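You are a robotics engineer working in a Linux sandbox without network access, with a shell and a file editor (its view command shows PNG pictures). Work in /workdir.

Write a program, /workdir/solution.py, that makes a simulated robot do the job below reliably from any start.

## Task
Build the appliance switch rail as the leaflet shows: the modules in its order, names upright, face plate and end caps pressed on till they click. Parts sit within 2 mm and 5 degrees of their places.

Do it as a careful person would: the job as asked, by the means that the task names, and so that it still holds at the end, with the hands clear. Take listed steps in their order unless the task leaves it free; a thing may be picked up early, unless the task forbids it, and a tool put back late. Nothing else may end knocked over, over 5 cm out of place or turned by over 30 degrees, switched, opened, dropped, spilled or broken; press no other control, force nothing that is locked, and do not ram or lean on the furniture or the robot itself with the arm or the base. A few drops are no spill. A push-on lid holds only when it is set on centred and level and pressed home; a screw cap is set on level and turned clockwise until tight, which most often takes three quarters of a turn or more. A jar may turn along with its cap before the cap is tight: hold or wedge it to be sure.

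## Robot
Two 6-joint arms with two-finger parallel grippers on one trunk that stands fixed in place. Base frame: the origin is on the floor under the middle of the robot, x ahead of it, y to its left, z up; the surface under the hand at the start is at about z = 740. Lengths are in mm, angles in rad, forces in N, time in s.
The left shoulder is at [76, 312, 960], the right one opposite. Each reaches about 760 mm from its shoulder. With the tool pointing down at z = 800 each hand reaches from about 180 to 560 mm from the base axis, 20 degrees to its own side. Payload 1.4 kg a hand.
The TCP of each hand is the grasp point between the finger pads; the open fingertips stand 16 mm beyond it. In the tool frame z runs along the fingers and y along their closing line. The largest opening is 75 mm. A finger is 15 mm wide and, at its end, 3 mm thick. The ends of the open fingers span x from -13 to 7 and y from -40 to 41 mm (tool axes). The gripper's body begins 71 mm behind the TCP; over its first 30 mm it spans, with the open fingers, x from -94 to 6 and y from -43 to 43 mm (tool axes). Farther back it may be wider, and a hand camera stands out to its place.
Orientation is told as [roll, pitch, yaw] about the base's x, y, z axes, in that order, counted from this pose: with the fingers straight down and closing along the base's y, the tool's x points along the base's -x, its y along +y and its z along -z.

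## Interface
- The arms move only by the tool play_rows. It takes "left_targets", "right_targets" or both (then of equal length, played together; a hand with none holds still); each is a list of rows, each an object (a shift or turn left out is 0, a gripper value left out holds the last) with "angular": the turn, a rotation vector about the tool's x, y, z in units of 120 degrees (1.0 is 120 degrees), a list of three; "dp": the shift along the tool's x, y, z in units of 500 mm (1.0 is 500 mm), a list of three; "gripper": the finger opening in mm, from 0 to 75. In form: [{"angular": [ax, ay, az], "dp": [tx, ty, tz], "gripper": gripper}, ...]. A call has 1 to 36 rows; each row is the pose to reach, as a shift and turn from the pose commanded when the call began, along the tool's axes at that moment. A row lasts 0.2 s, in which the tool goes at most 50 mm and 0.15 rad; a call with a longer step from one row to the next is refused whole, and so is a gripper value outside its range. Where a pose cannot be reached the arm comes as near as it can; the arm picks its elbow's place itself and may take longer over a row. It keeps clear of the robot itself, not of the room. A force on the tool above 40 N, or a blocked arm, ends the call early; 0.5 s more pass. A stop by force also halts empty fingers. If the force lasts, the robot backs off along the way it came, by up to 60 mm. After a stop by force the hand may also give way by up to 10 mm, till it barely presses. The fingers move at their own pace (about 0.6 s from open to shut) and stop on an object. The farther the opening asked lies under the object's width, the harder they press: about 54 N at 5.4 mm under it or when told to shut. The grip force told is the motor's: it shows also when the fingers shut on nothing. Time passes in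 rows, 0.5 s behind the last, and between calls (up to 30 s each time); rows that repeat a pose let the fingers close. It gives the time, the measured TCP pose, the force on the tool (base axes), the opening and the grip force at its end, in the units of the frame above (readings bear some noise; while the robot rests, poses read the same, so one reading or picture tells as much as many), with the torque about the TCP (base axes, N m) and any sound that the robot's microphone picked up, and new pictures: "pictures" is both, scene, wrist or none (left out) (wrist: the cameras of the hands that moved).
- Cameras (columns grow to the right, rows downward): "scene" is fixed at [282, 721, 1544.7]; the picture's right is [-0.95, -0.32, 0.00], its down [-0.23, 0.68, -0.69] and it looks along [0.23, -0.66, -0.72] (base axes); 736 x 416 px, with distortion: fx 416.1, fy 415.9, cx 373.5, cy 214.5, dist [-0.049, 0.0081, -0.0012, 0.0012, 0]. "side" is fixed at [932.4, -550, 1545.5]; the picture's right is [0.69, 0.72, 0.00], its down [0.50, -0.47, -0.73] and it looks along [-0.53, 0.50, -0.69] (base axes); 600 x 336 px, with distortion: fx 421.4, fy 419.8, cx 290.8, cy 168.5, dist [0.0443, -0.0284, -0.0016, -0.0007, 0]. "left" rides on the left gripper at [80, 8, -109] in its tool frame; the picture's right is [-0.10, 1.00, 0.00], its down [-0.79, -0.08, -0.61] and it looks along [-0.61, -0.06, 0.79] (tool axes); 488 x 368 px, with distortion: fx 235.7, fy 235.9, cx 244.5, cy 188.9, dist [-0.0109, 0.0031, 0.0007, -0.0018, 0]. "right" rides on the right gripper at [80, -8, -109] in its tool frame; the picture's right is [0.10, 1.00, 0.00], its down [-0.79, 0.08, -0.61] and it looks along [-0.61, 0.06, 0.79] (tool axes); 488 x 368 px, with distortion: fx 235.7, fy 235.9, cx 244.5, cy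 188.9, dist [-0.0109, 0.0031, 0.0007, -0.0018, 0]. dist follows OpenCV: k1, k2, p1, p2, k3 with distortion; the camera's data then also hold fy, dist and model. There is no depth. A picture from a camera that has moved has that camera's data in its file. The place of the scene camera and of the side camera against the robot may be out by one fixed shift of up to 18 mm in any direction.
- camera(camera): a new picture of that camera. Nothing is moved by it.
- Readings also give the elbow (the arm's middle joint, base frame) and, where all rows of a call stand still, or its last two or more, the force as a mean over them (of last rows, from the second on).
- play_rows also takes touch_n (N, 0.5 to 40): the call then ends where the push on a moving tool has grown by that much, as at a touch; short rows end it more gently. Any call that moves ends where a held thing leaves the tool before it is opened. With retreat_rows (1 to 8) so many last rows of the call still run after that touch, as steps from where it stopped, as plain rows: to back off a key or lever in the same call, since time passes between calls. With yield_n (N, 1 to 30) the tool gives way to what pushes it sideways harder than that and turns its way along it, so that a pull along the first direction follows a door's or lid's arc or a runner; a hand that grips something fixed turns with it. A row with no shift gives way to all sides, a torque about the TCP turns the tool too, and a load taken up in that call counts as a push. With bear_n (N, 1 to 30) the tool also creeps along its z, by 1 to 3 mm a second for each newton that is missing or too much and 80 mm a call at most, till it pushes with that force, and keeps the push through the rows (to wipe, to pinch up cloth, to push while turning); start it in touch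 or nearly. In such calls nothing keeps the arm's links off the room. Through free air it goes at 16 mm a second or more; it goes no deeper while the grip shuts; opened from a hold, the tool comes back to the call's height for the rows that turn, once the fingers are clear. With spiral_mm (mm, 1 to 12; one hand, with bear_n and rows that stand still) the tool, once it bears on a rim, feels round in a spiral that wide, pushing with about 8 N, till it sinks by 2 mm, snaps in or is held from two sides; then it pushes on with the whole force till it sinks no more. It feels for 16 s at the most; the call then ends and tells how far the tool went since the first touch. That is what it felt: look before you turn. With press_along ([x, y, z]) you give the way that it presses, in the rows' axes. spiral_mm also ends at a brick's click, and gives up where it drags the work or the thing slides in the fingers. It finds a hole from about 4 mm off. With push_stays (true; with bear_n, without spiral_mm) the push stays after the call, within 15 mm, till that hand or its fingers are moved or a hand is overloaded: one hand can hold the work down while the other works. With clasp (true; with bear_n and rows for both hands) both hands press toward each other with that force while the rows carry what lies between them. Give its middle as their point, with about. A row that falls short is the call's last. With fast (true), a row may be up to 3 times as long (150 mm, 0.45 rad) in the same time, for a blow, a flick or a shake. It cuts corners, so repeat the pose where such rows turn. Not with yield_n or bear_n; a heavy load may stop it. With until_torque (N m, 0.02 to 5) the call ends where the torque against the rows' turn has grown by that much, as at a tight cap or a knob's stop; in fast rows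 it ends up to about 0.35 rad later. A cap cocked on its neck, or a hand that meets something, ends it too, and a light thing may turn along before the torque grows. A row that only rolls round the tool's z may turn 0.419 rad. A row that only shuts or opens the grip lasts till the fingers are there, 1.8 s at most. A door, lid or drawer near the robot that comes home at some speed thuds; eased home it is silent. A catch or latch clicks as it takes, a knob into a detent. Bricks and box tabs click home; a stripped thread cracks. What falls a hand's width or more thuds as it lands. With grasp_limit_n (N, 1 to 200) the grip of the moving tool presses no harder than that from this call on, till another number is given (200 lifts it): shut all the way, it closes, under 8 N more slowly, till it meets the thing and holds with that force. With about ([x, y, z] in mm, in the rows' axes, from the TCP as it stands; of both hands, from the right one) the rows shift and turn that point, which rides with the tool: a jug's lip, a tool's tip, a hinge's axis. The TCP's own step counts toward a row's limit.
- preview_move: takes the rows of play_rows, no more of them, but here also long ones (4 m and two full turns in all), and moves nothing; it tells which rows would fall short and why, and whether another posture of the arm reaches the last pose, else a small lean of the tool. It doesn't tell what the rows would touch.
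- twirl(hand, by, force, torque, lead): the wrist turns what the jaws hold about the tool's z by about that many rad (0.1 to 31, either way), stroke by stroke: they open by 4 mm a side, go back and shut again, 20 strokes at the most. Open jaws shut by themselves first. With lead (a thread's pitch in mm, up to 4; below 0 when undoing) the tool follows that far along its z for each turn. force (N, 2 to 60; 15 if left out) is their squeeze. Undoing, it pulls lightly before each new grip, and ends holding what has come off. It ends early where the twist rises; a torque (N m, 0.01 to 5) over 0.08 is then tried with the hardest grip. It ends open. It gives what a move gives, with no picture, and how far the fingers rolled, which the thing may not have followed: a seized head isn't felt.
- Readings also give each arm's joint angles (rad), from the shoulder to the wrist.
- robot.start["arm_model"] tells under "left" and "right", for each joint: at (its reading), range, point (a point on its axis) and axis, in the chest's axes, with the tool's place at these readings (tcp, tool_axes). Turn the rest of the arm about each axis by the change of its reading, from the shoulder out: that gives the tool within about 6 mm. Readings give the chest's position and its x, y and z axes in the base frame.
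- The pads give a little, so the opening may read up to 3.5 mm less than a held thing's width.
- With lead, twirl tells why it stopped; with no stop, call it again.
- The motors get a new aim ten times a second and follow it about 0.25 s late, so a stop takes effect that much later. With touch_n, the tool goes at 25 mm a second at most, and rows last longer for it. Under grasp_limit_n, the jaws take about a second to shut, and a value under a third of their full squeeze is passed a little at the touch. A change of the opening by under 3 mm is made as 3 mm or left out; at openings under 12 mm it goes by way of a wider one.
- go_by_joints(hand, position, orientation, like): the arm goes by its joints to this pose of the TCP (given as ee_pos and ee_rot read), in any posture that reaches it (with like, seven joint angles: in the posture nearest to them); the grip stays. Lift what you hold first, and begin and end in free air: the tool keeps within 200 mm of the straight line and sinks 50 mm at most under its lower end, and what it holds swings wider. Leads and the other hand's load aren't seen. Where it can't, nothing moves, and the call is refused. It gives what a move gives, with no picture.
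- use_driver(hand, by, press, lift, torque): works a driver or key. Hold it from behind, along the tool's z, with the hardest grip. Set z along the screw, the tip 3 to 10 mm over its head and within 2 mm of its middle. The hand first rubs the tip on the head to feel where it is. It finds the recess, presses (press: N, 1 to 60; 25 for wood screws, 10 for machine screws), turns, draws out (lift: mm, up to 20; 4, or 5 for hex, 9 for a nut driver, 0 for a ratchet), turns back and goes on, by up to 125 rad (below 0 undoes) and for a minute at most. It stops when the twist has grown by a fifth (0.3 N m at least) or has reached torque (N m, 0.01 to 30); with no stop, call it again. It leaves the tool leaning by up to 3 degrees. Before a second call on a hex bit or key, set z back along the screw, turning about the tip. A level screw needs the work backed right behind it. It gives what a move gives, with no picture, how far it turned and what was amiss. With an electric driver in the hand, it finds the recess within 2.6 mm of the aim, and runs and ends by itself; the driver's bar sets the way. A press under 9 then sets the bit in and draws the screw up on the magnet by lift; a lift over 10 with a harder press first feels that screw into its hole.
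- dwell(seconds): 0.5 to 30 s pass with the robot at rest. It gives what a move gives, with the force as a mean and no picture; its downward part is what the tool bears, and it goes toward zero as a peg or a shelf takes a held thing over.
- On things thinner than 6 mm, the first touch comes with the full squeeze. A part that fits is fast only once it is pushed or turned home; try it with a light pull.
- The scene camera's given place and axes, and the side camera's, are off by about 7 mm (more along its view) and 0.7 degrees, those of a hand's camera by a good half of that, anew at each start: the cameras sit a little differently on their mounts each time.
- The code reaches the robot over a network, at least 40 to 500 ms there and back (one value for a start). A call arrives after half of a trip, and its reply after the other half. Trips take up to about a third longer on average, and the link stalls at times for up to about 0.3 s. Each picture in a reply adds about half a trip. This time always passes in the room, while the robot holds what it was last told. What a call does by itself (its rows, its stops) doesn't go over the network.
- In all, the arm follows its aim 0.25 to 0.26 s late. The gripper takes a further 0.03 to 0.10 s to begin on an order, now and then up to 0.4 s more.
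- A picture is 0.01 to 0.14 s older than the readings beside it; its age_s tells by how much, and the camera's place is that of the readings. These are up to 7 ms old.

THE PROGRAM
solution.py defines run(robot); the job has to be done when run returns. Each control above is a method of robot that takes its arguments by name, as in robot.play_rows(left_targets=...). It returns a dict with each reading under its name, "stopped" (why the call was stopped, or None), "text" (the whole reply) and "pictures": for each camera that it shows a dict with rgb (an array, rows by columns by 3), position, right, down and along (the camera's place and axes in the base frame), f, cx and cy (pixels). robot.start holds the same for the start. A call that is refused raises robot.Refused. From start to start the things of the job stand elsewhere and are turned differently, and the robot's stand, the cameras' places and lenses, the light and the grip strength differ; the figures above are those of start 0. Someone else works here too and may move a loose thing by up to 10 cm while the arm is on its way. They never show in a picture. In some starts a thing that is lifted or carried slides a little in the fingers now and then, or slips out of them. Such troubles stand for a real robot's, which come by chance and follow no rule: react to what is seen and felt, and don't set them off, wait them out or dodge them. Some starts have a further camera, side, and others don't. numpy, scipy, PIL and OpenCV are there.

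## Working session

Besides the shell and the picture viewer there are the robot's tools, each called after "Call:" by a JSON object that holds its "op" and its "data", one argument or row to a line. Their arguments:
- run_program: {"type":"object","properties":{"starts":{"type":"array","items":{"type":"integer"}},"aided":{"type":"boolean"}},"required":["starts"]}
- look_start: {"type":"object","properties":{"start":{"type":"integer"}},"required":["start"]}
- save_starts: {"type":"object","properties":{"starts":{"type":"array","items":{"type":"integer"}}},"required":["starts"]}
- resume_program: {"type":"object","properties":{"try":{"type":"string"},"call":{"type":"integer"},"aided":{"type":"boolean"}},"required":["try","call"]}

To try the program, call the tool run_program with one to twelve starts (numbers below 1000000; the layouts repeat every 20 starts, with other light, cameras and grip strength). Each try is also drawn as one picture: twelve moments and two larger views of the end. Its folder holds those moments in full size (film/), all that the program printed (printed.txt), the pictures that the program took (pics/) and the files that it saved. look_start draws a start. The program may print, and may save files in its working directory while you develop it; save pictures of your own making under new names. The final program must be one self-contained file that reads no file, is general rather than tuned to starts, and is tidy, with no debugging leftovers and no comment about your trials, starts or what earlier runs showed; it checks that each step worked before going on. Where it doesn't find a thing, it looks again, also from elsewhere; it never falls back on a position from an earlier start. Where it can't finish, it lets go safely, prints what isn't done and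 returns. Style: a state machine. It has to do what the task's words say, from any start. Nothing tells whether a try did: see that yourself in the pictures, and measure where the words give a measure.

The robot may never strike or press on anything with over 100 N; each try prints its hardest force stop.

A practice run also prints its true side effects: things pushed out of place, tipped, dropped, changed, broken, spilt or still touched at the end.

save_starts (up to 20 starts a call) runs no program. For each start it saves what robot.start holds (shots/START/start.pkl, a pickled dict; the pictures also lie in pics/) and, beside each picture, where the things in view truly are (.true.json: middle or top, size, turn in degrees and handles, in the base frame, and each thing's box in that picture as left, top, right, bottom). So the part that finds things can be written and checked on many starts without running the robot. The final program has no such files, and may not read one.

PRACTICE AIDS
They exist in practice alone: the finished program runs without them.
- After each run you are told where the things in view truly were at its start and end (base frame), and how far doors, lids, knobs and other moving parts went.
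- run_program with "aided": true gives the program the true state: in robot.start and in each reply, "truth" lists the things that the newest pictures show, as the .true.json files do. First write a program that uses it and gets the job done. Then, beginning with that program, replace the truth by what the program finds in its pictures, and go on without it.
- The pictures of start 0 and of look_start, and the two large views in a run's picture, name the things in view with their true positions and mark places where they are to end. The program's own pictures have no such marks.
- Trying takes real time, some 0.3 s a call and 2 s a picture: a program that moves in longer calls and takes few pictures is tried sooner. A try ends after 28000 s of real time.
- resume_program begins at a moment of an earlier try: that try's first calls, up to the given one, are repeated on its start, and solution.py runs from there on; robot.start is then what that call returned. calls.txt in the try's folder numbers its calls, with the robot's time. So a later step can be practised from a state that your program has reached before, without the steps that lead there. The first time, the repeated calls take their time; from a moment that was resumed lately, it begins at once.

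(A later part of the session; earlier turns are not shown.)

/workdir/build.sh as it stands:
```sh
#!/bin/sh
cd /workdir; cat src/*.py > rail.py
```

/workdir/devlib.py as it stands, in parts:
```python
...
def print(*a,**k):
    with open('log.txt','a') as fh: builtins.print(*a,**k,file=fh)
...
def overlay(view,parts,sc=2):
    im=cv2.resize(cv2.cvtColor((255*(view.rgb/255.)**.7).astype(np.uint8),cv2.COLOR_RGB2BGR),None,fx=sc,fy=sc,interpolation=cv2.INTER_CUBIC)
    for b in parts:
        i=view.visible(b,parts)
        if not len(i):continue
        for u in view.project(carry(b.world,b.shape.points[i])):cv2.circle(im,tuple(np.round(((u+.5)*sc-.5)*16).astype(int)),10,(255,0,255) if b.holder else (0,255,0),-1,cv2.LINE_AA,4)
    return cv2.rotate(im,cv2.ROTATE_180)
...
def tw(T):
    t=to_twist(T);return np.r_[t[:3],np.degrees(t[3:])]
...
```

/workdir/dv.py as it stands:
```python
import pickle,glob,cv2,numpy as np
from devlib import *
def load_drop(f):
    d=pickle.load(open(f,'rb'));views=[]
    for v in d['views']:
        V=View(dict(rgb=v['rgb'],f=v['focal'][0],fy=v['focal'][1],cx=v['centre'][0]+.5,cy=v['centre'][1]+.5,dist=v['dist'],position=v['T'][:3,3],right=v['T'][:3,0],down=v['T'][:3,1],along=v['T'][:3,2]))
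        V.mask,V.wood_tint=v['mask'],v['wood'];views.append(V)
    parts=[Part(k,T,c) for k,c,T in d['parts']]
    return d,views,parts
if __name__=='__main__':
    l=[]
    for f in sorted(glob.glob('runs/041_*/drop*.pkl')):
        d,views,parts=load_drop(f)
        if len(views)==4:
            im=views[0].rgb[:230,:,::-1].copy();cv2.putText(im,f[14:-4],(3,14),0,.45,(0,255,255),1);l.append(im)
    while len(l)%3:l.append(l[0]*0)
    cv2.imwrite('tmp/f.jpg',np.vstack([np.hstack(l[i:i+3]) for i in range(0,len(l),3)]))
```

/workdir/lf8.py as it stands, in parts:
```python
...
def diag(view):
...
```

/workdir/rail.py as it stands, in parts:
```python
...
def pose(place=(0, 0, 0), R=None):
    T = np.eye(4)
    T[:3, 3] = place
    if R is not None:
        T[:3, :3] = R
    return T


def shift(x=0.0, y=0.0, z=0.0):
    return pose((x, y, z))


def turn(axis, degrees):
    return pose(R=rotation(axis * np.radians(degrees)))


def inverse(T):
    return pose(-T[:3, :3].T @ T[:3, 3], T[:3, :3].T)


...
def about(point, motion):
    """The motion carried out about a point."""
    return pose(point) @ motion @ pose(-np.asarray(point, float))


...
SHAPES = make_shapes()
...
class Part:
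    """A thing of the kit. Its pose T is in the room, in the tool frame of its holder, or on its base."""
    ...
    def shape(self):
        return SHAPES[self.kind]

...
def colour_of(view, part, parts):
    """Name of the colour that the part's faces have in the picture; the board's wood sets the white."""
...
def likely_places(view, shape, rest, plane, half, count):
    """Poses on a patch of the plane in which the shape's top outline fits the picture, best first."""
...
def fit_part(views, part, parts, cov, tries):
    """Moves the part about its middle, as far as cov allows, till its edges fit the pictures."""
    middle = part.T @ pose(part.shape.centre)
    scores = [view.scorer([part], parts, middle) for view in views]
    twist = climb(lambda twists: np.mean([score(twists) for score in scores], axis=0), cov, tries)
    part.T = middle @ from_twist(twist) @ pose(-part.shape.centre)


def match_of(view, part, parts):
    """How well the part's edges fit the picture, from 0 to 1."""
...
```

```bash
cd /workdir && ./build.sh && cat > dv2.py <<'E'
from dv import *
l=[]
for f in sorted(glob.glob('runs/042_*/drop*.pkl')):
    d,views,parts=load_drop(f)
    print(f,len(views),d['missing'],[(t['name'],t['centre'],t['yaw'],t['tilt']) for t in d['truth'] or []])
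    if len(views)>=6:
        row=[views[k].rgb[:260,:,::-1].copy() for k in (0,4,5)]
        cv2.putText(row[0],f[14:-4],(3,14),0,.45,(0,255,255),1);l.append(np.hstack(row))
cv2.imwrite('tmp/f.jpg',np.vstack(l))
E
python dv2.py
```

```text
runs/042_start2000/drop01.pkl 6 [('plate', 'pale')] [('face plate', [578.0, 100.0, 776.0], -89.0, 15)]
runs/042_start2002/drop02.pkl 6 [('grid', 'dark')] [('module grid', [483.0, 45.0, 794.0], -89.0, 29)]
runs/042_start2003/drop01.pkl 1 [('grid', 'dark')] [('module grid', [558.0, 47.0, 768.0], -88.0, 0)]
runs/042_start2005/drop01.pkl 6 [('plate', 'pale')] [('face plate', [627.0, 63.0, 767.0], -91.0, 0)]
runs/042_start2006/drop01.pkl 6 [('plate', 'pale')] [('face plate', [591.0, 86.0, 775.0], -90.0, 18)]
runs/042_start2008/drop01.pkl 6 [('plate', 'pale')] [('face plate', [547.0, 131.0, 774.0], -95.0, 145)]
runs/042_start2009/drop01.pkl 6 [('plate', 'pale')] [('face plate', [500.0, 138.0, 789.0], -90.0, 7)]
```

View /workdir/tmp/f.jpg

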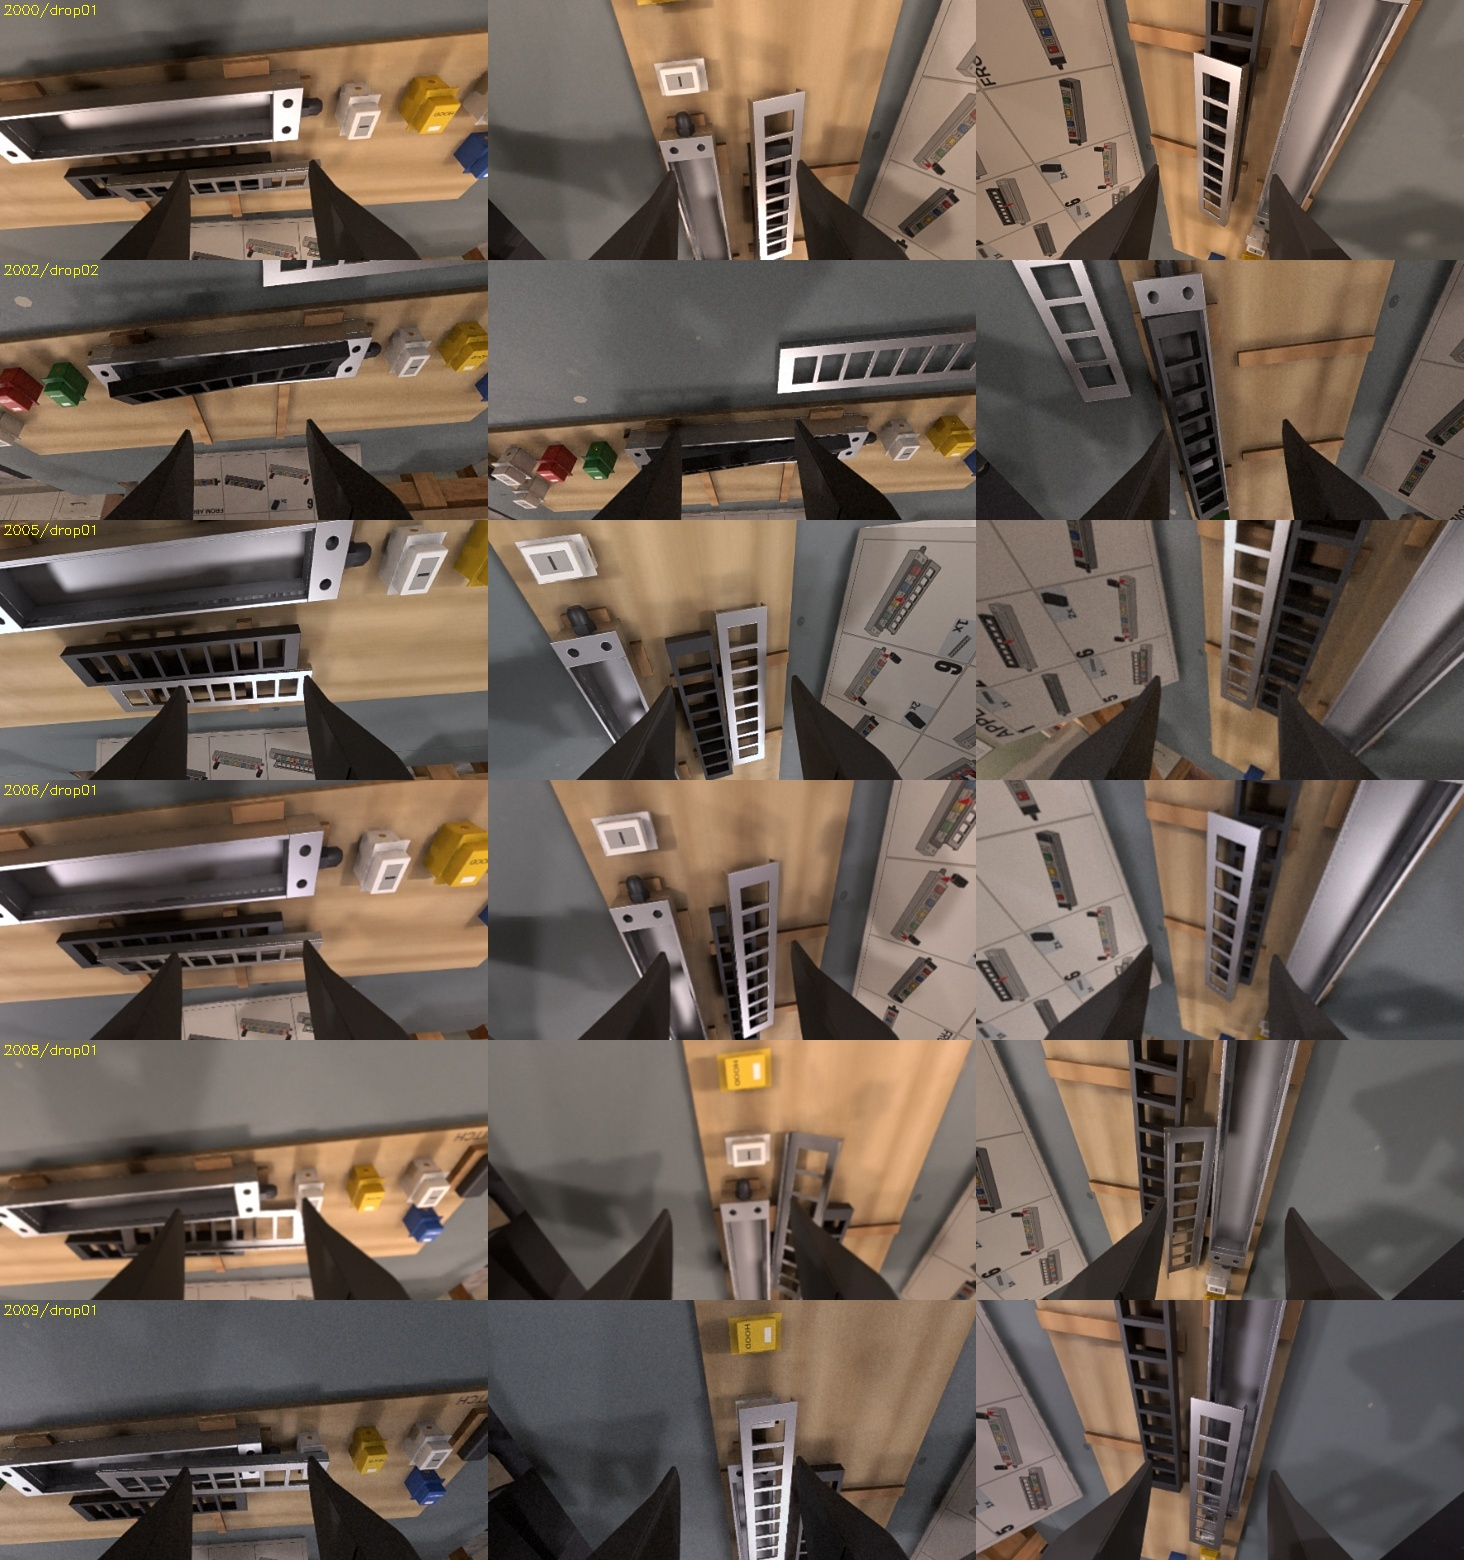

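```bash
cd /workdir && cat > ak1.py <<'E'
from dv import *
import time,sys
def askew(views,kind,plane,half,parts):
    found=[]
    for view,height in product(views[-2:],(5,17,29)):
        for T in likely_places(view,SHAPES[kind],np.eye(4),plane@shift(z=height),half,4):
            part=Part(kind,T)
            fit_part(views[-2:],part,parts+[part],np.diag(np.r_[5,4,6,np.radians([3,14,1.5])]**2),1500)
            fit_part(views,part,parts+[part],np.diag(np.r_[1.5,1.5,2,np.radians([.8,4,.5])]**2),500)
            ms=[match_of(v,part,parts+[part]) for v in views]
            part.match=np.mean(sorted(ms)[-2:]);part.ms=ms
            found.append(part)
    return sorted(found,key=lambda p:-p.match)
rows=[]
for f in sorted(glob.glob('runs/042_*/drop*.pkl')):
    d,views,parts=load_drop(f)
    if len(views)<6:continue
    board=[p for p in parts if p.kind=='board'][0];others=[p for p in parts if p is not board]
    x,y=d['last'];t=time.process_time()
    found=askew(views,d['missing'][0][0],board.T@shift(x,y,0),(130,130),others)
    print(f[14:],[(t['centre'],t['yaw']+90,t['tilt']) for t in d['truth']],'cpu %.1f'%(time.process_time()-t))
    for p in found[:4]:
        w=tw(inverse(board.T)@p.T@pose(p.shape.centre))+(568,45,752,0,0,0)
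        print('   ',w,'%.2f'%p.match,np.round(p.ms,2).tolist(),[colour_of(v,p,others+[p]) for v in views[-2:]])
    p=found[0]
    rows.append(np.hstack([cv2.rotate(overlay(views[k],[p],1),cv2.ROTATE_180)[:260] for k in (0,4,5)]))
cv2.imwrite('tmp/f.jpg',np.vstack(rows))
E
python ak1.py
```

```text
2000/drop01.pkl [([578.0, 100.0, 776.0], 1.0, 15)] cpu 6.5
    [578.5  99.5 776.9  -0.1  15.1   0.5] 0.89 [0.87, 0.82, 0.86, 0.64, 0.92, 0.79] ['pale', 'pale']
    [577.9  98.7 777.1  -0.1  15.2   0.2] 0.89 [0.82, 0.8, 0.86, 0.66, 0.91, 0.77] ['pale', 'pale']
    [578.6  99.2 776.4   0.3  14.9   0.6] 0.86 [0.84, 0.77, 0.85, 0.66, 0.88, 0.79] ['pale', 'pale']
    [578.8  99.2 776.4  -0.3  16.1  -0.1] 0.85 [0.85, 0.81, 0.85, 0.64, 0.78, 0.77] ['pale', 'pale']
2002/drop02.pkl [([483.0, 45.0, 794.0], 1.0, 29)] cpu 6.2
    [484.7  71.2 780.9  -2.9  -4.3   0.8] 0.47 [0.25, 0.27, 0.26, 0.23, 0.47, 0.48] ['dark', 'dark']
    [471.5  85.5 748.2   1.9  14.1   1.6] 0.47 [0.47, 0.25, 0.46, 0.36, 0.36, 0.0] ['brown', 'dark']
    [485.2  71.4 778.1  -2.  -10.5   0.7] 0.43 [0.22, 0.19, 0.25, 0.15, 0.42, 0.45] ['dark', 'dark']
    [485.7  45.3 782.2  -3.1  -5.5   1.2] 0.43 [0.27, 0.23, 0.37, 0.29, 0.27, 0.5] ['dark', 'dark']
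2005/drop01.pkl [([627.0, 63.0, 767.0], -1.0, 0)] cpu 6.6
    [627.7  63.  766.5   0.3   0.2  -1.1] 0.91 [0.91, 0.88, 0.91, 0.71, 0.78, 0.73] ['pale', 'pale']
    [626.9  62.8 767.2  -0.3   0.4  -1.3] 0.91 [0.91, 0.87, 0.91, 0.71, 0.88, 0.75] ['pale', 'pale']
    [627.3  62.7 766.4   0.2   1.3  -1.1] 0.89 [0.89, 0.84, 0.88, 0.69, 0.83, 0.75] ['pale', 'pale']
    [627.2  62.7 766.6  -0.6   0.7  -1.5] 0.88 [0.87, 0.88, 0.88, 0.71, 0.84, 0.76] ['pale', 'pale']
2006/drop01.pkl [([591.0, 86.0, 775.0], 0.0, 18)] cpu 6.4
    [590.8  86.1 775.6   0.3  18.7  -0.3] 0.84 [0.8, 0.83, 0.72, 0.57, 0.84, 0.68] ['pale', 'pale']
    [591.5  85.3 774.9  -0.1  17.2  -0.4] 0.83 [0.77, 0.8, 0.71, 0.58, 0.87, 0.68] ['pale', 'pale']
    [590.6  86.6 775.8  -0.   19.   -0.7] 0.83 [0.79, 0.82, 0.67, 0.55, 0.84, 0.54] ['pale', 'pale']
    [590.8  85.1 775.1   0.3  19.   -0. ] 0.82 [0.82, 0.83, 0.74, 0.67, 0.78, 0.6] ['pale', 'pale']
2008/drop01.pkl [([547.0, 131.0, 774.0], -5.0, 145)] cpu 5.9
    [553.6 129.3 767.3  -2.1 -35.7  -3.9] 0.66 [0.67, 0.65, 0.48, 0.48, 0.35, 0.61] ['dark', 'dark']
    [535.2  80.4 793.8   2.7  -3.4  -0.9] 0.32 [0.22, 0.25, 0.24, 0.19, 0.36, 0.29] ['dark', 'dark']
    [489.8 140.2 782.3  -4.1  13.2  -6.1] 0.30 [0.23, 0.28, 0.32, 0.27, 0.29, 0.26] ['pale', 'dark']
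    [490.3 140.5 779.4  -1.9   1.8  -3.4] 0.30 [0.26, 0.23, 0.29, 0.3, 0.2, 0.29] ['pale', 'dark']
2009/drop01.pkl [([500.0, 138.0, 789.0], 0.0, 7)] cpu 5.9
    [500.1 136.4 789.    2.4   6.   -0. ] 0.91 [0.91, 0.84, 0.78, 0.69, 0.91, 0.81] ['pale', 'dark']
    [500.9 135.9 788.3   2.4   7.3  -0.3] 0.83 [0.81, 0.84, 0.74, 0.67, 0.8, 0.7] ['pale', 'dark']
    [500.4 135.8 788.5   1.9   5.9  -0.9] 0.80 [0.75, 0.83, 0.7, 0.68, 0.77, 0.73] ['pale', 'dark']
    [500.4 135.8 788.5   3.2   7.3   0.4] 0.72 [0.72, 0.67, 0.72, 0.6, 0.65, 0.62] ['pale', 'dark']
```

```bash
cd /workdir && cat > ak2.py <<'E'
from dv import *
import time,sys
def askew(views,kind,plane,half,parts):
    found=[]
    for view,height in product(views[-2:],(5,17,29,41)):
        for T in likely_places(view,SHAPES[kind],np.eye(4),plane@shift(z=height),half,3):
          for roll in (-25,0,25):
            part=Part(kind,T@about((0,0,SHAPES[kind].high[2]),turn(Y,roll)))
            fit_part(views,part,[part],np.diag(np.r_[5,4,6,np.radians([3,9,1.5])]**2),800)
            fit_part(views,part,parts+[part],np.diag(np.r_[1.5,1.5,2,np.radians([.8,4,.5])]**2),400)
            ms=[match_of(v,part,parts+[part]) for v in views]
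            part.match=np.mean(sorted(ms)[-3:]);part.ms=ms
            found.append(part)
    return sorted(found,key=lambda p:-p.match)
rows=[]
for f in sorted(glob.glob('runs/042_*/drop*.pkl'))+sorted(glob.glob('runs/041_*/drop*.pkl')):
    d,views,parts=load_drop(f)
    if len(views)<4:continue
    board=[p for p in parts if p.kind=='board'][0];others=[p for p in parts if p is not board]
    x,y=d['last'];t=time.process_time()
    if len(views)==4:views=views[::-1]
    found=askew(views,d['missing'][0][0],board.T@shift(x,y,0),(130,130),others)
    print(f[5:],d['missing'],[(t['centre'],t['yaw']+90,t['tilt']) for t in d['truth']],'cpu %.1f'%(time.process_time()-t))
    for p in found[:2]:
        w=tw(inverse(board.T)@p.T@pose(p.shape.centre))+(568,45,752,0,0,0)
        print('   ',w,'%.2f'%p.match,np.round(p.ms,2).tolist(),[colour_of(v,p,others+[p]) for v in views])
    p=found[0]
    rows.append(np.hstack([cv2.rotate(overlay(views[k],[p],1),cv2.ROTATE_180)[:260] for k in (0,-2,-1)]))
cv2.imwrite('tmp/f.jpg',np.vstack(rows))
E
python ak2.py
```

```text
042_start2000/drop01.pkl [('plate', 'pale')] [([578.0, 100.0, 776.0], 1.0, 15)] cpu 19.1
    [578.4  98.9 776.7  -0.   15.7   0.3] 0.88 [0.85, 0.81, 0.86, 0.64, 0.92, 0.78] ['dark', 'dark', 'pale', 'dark', 'pale', 'pale']
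    [578.8  99.5 776.3   0.1  16.4   0.6] 0.87 [0.87, 0.78, 0.85, 0.64, 0.89, 0.78] ['dark', 'dark', 'pale', 'dark', 'pale', 'pale']
042_start2002/drop02.pkl [('grid', 'dark')] [([483.0, 45.0, 794.0], 1.0, 29)] cpu 17.8
    [481.4  44.8 796.6  -4.2  30.1   1.5] 0.87 [0.87, 0.86, 0.89, 0.57, 0.55, 0.63] ['brown', 'dark', 'dark', 'dark', 'dark', 'dark']
    [483.3  45.3 794.8  -5.2  27.9  -0.4] 0.85 [0.81, 0.85, 0.85, 0.62, 0.65, 0.84] ['dark', 'dark', 'dark', 'dark', 'brown', 'dark']
042_start2005/drop01.pkl [('plate', 'pale')] [([627.0, 63.0, 767.0], -1.0, 0)] cpu 18.1
    [627.2  62.6 766.8   0.2  -0.3  -0.9] 0.90 [0.91, 0.88, 0.91, 0.71, 0.84, 0.73] ['pale', 'pale', 'pale', 'pale', 'pale', 'pale']
    [627.5  62.7 766.8   0.3  -0.3  -0.9] 0.90 [0.91, 0.88, 0.91, 0.71, 0.82, 0.72] ['pale', 'pale', 'pale', 'pale', 'pale', 'pale']
042_start2006/drop01.pkl [('plate', 'pale')] [([591.0, 86.0, 775.0], 0.0, 18)] cpu 18.3
    [590.7  85.9 775.4  -0.1  19.3  -0.8] 0.84 [0.82, 0.83, 0.75, 0.68, 0.86, 0.69] ['dark', 'dark', 'pale', 'dark', 'pale', 'pale']
    [591.   85.8 774.9   0.1  19.1  -0.5] 0.82 [0.8, 0.82, 0.74, 0.63, 0.83, 0.72] ['dark', 'dark', 'pale', 'dark', 'pale', 'pale']
042_start2008/drop01.pkl [('plate', 'pale')] [([547.0, 131.0, 774.0], -5.0, 145)] cpu 17.6
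    [551.3 129.6 766.9  -1.4 -25.8  -3.6] 0.63 [0.69, 0.58, 0.35, 0.6, 0.35, 0.4] ['dark', 'dark', 'pale', 'pale', 'dark', 'dark']
    [550.2 129.4 767.9  -0.6 -18.6  -3.1] 0.55 [0.63, 0.47, 0.44, 0.54, 0.28, 0.36] ['dark', 'dark', 'pale', 'pale', 'dark', 'dark']
042_start2009/drop01.pkl [('plate', 'pale')] [([500.0, 138.0, 789.0], 0.0, 7)] cpu 18.8
    [500.1 136.3 788.7   2.2   6.6  -0.3] 0.88 [0.91, 0.83, 0.77, 0.69, 0.9, 0.8] ['pale', 'pale', 'pale', 'pale', 'pale', 'dark']
    [500.  136.3 789.    2.2   7.   -0.6] 0.87 [0.88, 0.84, 0.79, 0.69, 0.88, 0.75] ['pale', 'pale', 'pale', 'pale', 'pale', 'dark']
041_start2000/drop01.pkl [('plate', 'pale')] [([617.0, 61.0, 775.0], 0.0, 18)] cpu 12.8
    [575.4  44.4 769.7   0.2  -2.2  -0.6] 0.68 [0.67, 0.7, 0.66, 0.67] ['dark', 'dark', 'brown', 'brown']
    [573.7  45.  771.1   0.3  -2.9   0.2] 0.67 [0.71, 0.59, 0.69, 0.6] ['dark', 'dark', 'brown', 'brown']
041_start2001/drop04.pkl [('plate', 'pale')] [([609.0, 69.0, 775.0], -3.0, 18)] cpu 13.1
    [561.7  45.8 766.2   3.8   4.3   3.6] 0.55 [0.34, 0.6, 0.69, 0.35] ['brown', 'brown', 'brown', 'brown']
    [555.9  45.8 771.8   1.2   6.4   1.3] 0.44 [0.33, 0.41, 0.58, 0.23] ['brown', 'dark', 'brown', 'dark']
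041_start2002/drop01.pkl [('grid', 'dark')] [([537.0, 45.0, 768.0], 1.0, 0)] cpu 12.0
    [539.1  44.6 768.4  -0.1   6.3  -0.2] 0.82 [0.51, 0.73, 0.92, 0.81] ['dark', 'dark', 'dark', 'dark']
    [539.9  44.1 767.8   0.2   4.8   0.4] 0.80 [0.5, 0.68, 0.9, 0.84] ['dark', 'dark', 'dark', 'dark']
041_start2003/drop04.pkl [('grid', 'dark')] [([534.0, 47.0, 780.0], 0.0, 34)] cpu 11.8
    [461.8  52.1 772.1   0.5  44.3   1.4] 0.48 [0.0, 0.55, 0.62, 0.28] ['dark', 'dark', 'dark', 'brown']
    [468.3  66.8 764.8   1.6  43.4   3. ] 0.46 [0.0, 0.47, 0.57, 0.33] ['dark', 'dark', 'brown', 'brown']
041_start2004/drop01.pkl [('grid', 'dark')] [([525.0, 44.0, 778.0], 0.0, 59)] cpu 12.5
    [458.   51.9 773.3   1.3  51.8   2.4] 0.56 [0.0, 0.6, 0.65, 0.42] ['dark', 'dark', 'dark', 'brown']
    [457.5  34.7 773.3   1.1  52.2   1.7] 0.50 [0.0, 0.5, 0.65, 0.35] ['dark', 'dark', 'dark', 'brown']
041_start2005/drop02.pkl [('plate', 'pale')] [([527.0, 126.0, 793.0], 0.0, 23)] cpu 12.2
    [413.1 158.  779.6  -1.2  52.5  -2.8] 0.54 [0.34, 0.6, 0.66, 0.15] ['brown', 'brown', 'brown', 'dark']
    [415.1 188.  777.4  -0.8  52.6  -2. ] 0.53 [0.36, 0.58, 0.64, 0.15] ['brown', 'brown', 'brown', 'dark']
041_start2006/drop01.pkl [('plate', 'pale')] [([617.0, 68.0, 775.0], 0.0, 18)] cpu 12.7
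    [572.6  44.5 769.1  -0.4   2.7   0.1] 0.59 [0.59, 0.59, 0.61, 0.55] ['brown', 'brown', 'brown', 'brown']
    [563.4  44.  769.3   0.3  -2.3   0.3] 0.56 [0.5, 0.58, 0.6, 0.39] ['brown', 'brown', 'brown', 'brown']
041_start2007/drop01.pkl [('plate', 'pale')] [([627.0, 61.0, 767.0], 0.0, 0)] cpu 12.4
    [573.1  44.7 768.7   0.1   2.6  -0.2] 0.79 [0.78, 0.79, 0.81, 0.66] ['dark', 'dark', 'dark', 'dark']
    [572.4  44.  769.5   0.4   2.1   0.2] 0.79 [0.78, 0.78, 0.81, 0.71] ['dark', 'dark', 'dark', 'dark']
```

```bash
cd /workdir && grep -l -i "left the\|leaves\|no longer\|slipped" runs/*/printed.txt runs/*/log.txt 2>/dev/null | head -50; grep -h "stopped" runs/03[7-9]*/printed.txt runs/040*/printed.txt | sort | uniq -c
```

```text
runs/023_start308/printed.txt
runs/023_start312/printed.txt
runs/023_start315/printed.txt
runs/025_start415/printed.txt
runs/025_start417/printed.txt
runs/027_start413/printed.txt
runs/030_start601/printed.txt
runs/030_start602/printed.txt
runs/032_start614/printed.txt
runs/032_start617/printed.txt
runs/032_start7753/printed.txt
runs/036_start617/printed.txt
runs/036_start7753/printed.txt
runs/037_start1002/printed.txt
runs/037_start1008/printed.txt
runs/038_start1014/printed.txt
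runs/039_start771908/printed.txt
runs/039_start81761/printed.txt
runs/040_start812278/printed.txt
runs/023_start308/log.txt
runs/023_start312/log.txt
runs/023_start315/log.txt
runs/025_start415/log.txt
runs/025_start417/log.txt
runs/027_start413/log.txt
runs/030_start601/log.txt
runs/030_start602/log.txt
runs/032_start614/log.txt
runs/032_start617/log.txt
runs/032_start7753/log.txt
runs/036_start617/log.txt
runs/036_start7753/log.txt
runs/041_start2003/log.txt
      1 Setback: the left arm was stopped: stopped in row 20 (left hand): the held thing left the tool; the commanded pose is now the measured one
      4 Setback: the left arm was stopped: stopped in row 6 (left hand): the held thing left the tool; the commanded pose is now the measured one
      2 Setback: the left arm was stopped: stopped in row 7 (left hand): the held thing left the tool; the commanded pose is now the measured one
      1 Setback: the left arm was stopped: stopped in row 8 (left hand): the held thing left the tool; the commanded pose is now the measured one
```

```bash
cd /workdir && for r in 023_start308 023_start312 023_start315 025_start415 025_start417 027_start413 030_start601 030_start602 032_start614 032_start617 032_start7753 036_start617 036_start7753; do echo "== $r"; grep -B6 -A14 "STOPPED" runs/$r/log.txt | grep -E "STOPPED|plan|missing|heard" | cut -c1-130 | sed 's/stopped in //; s/(left hand)//; s/the held thing left.*//' | tr '\n' ' ' | cut -c1-420; echo; done
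```

```text
== 023_start308
   plan face plate left merit 0.85 cost 0.000 at [388.1 214.5 740.6   0.   -0.    0.2]  cpu 0.0    [call 280 ] STOPPED row 5 :     missing [] gland 1 [('trough', [483.0, 46.0, 753.0, 0.0], 0.84), ('end cap', [493.0, 445.0, 754.0, 0.0], 0.93), ('end cap', [49    plan face plate left merit 0.85 cost 0.000 at [391.3 218.5 739.9   0.   -0.1   0.2]  cpu 0.0    [call 343 ] heard: snap    [call 343 ] STOPPED row 3 : it sank

== 023_start312
   plan face plate left merit 0.85 cost 0.000 at [390.3 213.9 741.6  -0.1   0.    1.3]  cpu 0.0    [call 274 ] STOPPED row 4 :     missing [] gland 1 [('trough', [483.0, 47.0, 753.0, 0.0], 0.79), ('end cap', [492.0, -354.0, 753.0, 0.0], 0.0), ('end cap', [49    plan face plate left merit 0.85 cost 0.000 at [383.  216.1 740.4   0.1  -0.1   1.7]  cpu 0.0    [call 341 ] STOPPED row 3 : it sank and bears again, or is hel

== 023_start315
   plan grid left merit 0.85 cost 0.000 at [570.2  45.1 761.1  -0.1  -0.   -0.2]  cpu 0.0    [call 44 ] STOPPED row 5 :     missing [] gland 1 [('trough', [484.0, 45.0, 752.0, -0.0], 0.95), ('face plate', [387.0, 214.0, 740.0, -0.0], 0.0), ('blue modu    plan grid left merit 0.85 cost 0.000 at [565.4  50.9 759.7  -0.   -0.1  -0.7]  cpu 0.0    [call 307 ] heard: snap    [call 307 ] STOPPED row 3 (right hand): it sank 

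== 025_start415
   plan face plate left merit 1.64 cost 0.000 at [655.6  45.6 760.3  -0.    0.   -0. ] [390. 215. 740.   0.   0.   0.] cpu 0.2    [call 24 ] STOPPED row 16 :     missing [] gland 1 [('trough', [484.0, 46.0, 752.0, -0.0], 0.64), ('grid', [572.0, 46.0, 759.0, -0.0], 0.74), ('green module',     plan grid left merit 0.85 cost 0.000 at [572.2  45.6 759.3  -0.   -0.1  -0.2]  cpu 0.0 

== 025_start417
   [call 32 ] STOPPED row 4 :     missing [] gland 1 [('trough', [484.0, 45.0, 752.0, -0.0], 0.94), ('grid', [571.0, 45.0, 760.0, -0.0], 0.98), ('red module', [4    plan face plate left merit 1.62 cost 0.000 at [651.9  47.1 759.9  -0.   -0.   -0. ] [390. 215. 740.   0.   0.   0.] cpu 0.1 

== 027_start413
   [call 281 ] STOPPED row 3 :     plan face plate left merit 0.85 cost 0.000 at [476.8  52.3 792.9  -0.   -0.   11.7]  cpu 0.0 

== 030_start601
   [call 40 ] STOPPED row 5 :     missing [] gland 1 [('trough', [485.0, 44.0, 752.0, -0.0], 0.95), ('grid', [571.0, 44.0, 761.0, -0.0], 0.98), ('end cap', [494.    plan face plate left merit 1.64 cost 0.000 at [650.1  46.8 759.9  -0.   -0.1  -0.4] [390. 215. 740.   0.   0.   0.] cpu 0.2 

== 030_start602
   plan grid left merit 0.85 cost 0.000 at [571.7  45.  760.    0.1  -0.1   0. ]  cpu 0.1    [call 42 ] STOPPED row 6 :     plan grid left merit 0.85 cost 0.000 at [506.9  41.4 783.    0.   -0.   -0.1]  cpu 0.1 

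== 032_start614
   plan face plate left merit 0.85 cost 0.000 at [386.7 213.6 740.7  -0.    0.    0.1]  cpu 0.0    [call 212 ] STOPPED row 6 :     missing [] gland 1 [('trough', [483.0, 46.0, 753.0, 0.0], 0.73), ('end cap', [492.0, -354.0, 753.0, -0.0], 0.0), ('end cap', [4    plan face plate left merit 0.85 cost 0.000 at [395.7 210.  740.2  -0.1  -0.1   2.1]  cpu 0.0 

== 032_start617
   [call 32 ] STOPPED row 17 :     missing [] gland 1 [('trough', [485.0, 45.0, 752.0, -0.0], 0.97), ('grid', [571.0, 45.0, 760.0, -0.0], 0.92), ('end cap', [494.    plan grid left merit 0.85 cost 0.000 at [571.3  45.2 760.4  -0.   -0.2  -0. ]  cpu 0.1 

== 032_start7753
   plan grid left merit 0.85 cost 0.000 at [571.5  44.  760.    0.    0.   -0.1]  cpu 0.0    [call 40 ] STOPPED row 6 :     plan grid left merit 0.85 cost 0.000 at [494.1  42.3 782.7   0.   -0.    0.2]  cpu 0.0    missing [] gland 1 [('trough', [484.0, 44.0, 753.0, -0.0], 0.89), ('face plate', [390.0, 214.0, 741.0, -1.0], 0.0), ('end cap', 

== 036_start617
   plan face plate left merit 1.61 cost 0.025 at [656.1  45.1 760.2  -0.1  -0.   -0.1] [390. 215. 740.   0.   0.   0.] cpu 0.1    [call 26 ] STOPPED row 18 :     missing [] gland 1 [('trough', [484.0, 45.0, 752.0, 0.0], 0.97), ('grid', [571.0, 45.0, 760.0, 0.0], 0.91), ('end cap', [494.0,    plan grid left merit 0.85 cost 0.000 at [571.2  44.9 760.4   0.   -0.1   0.1]  cpu 0.0 

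== 036_start7753
   plan face plate left merit 1.59 cost 0.050 at [655.8  43.6 760.   -0.    0.   -0.2] [390. 215. 740.   0.   0.   0.] cpu 0.1    [call 26 ] STOPPED row 20 :     missing [] gland 1 [('trough', [484.0, 44.0, 752.0, -0.0], 0.63), ('grid', [572.0, 44.0, 760.0, -0.0], 0.79), ('end cap', [495.    plan grid left merit 0.85 cost 0.000 at [571.8  44.2 759.6   0.1  -0.1  -0.1]  cpu 0.0 
```

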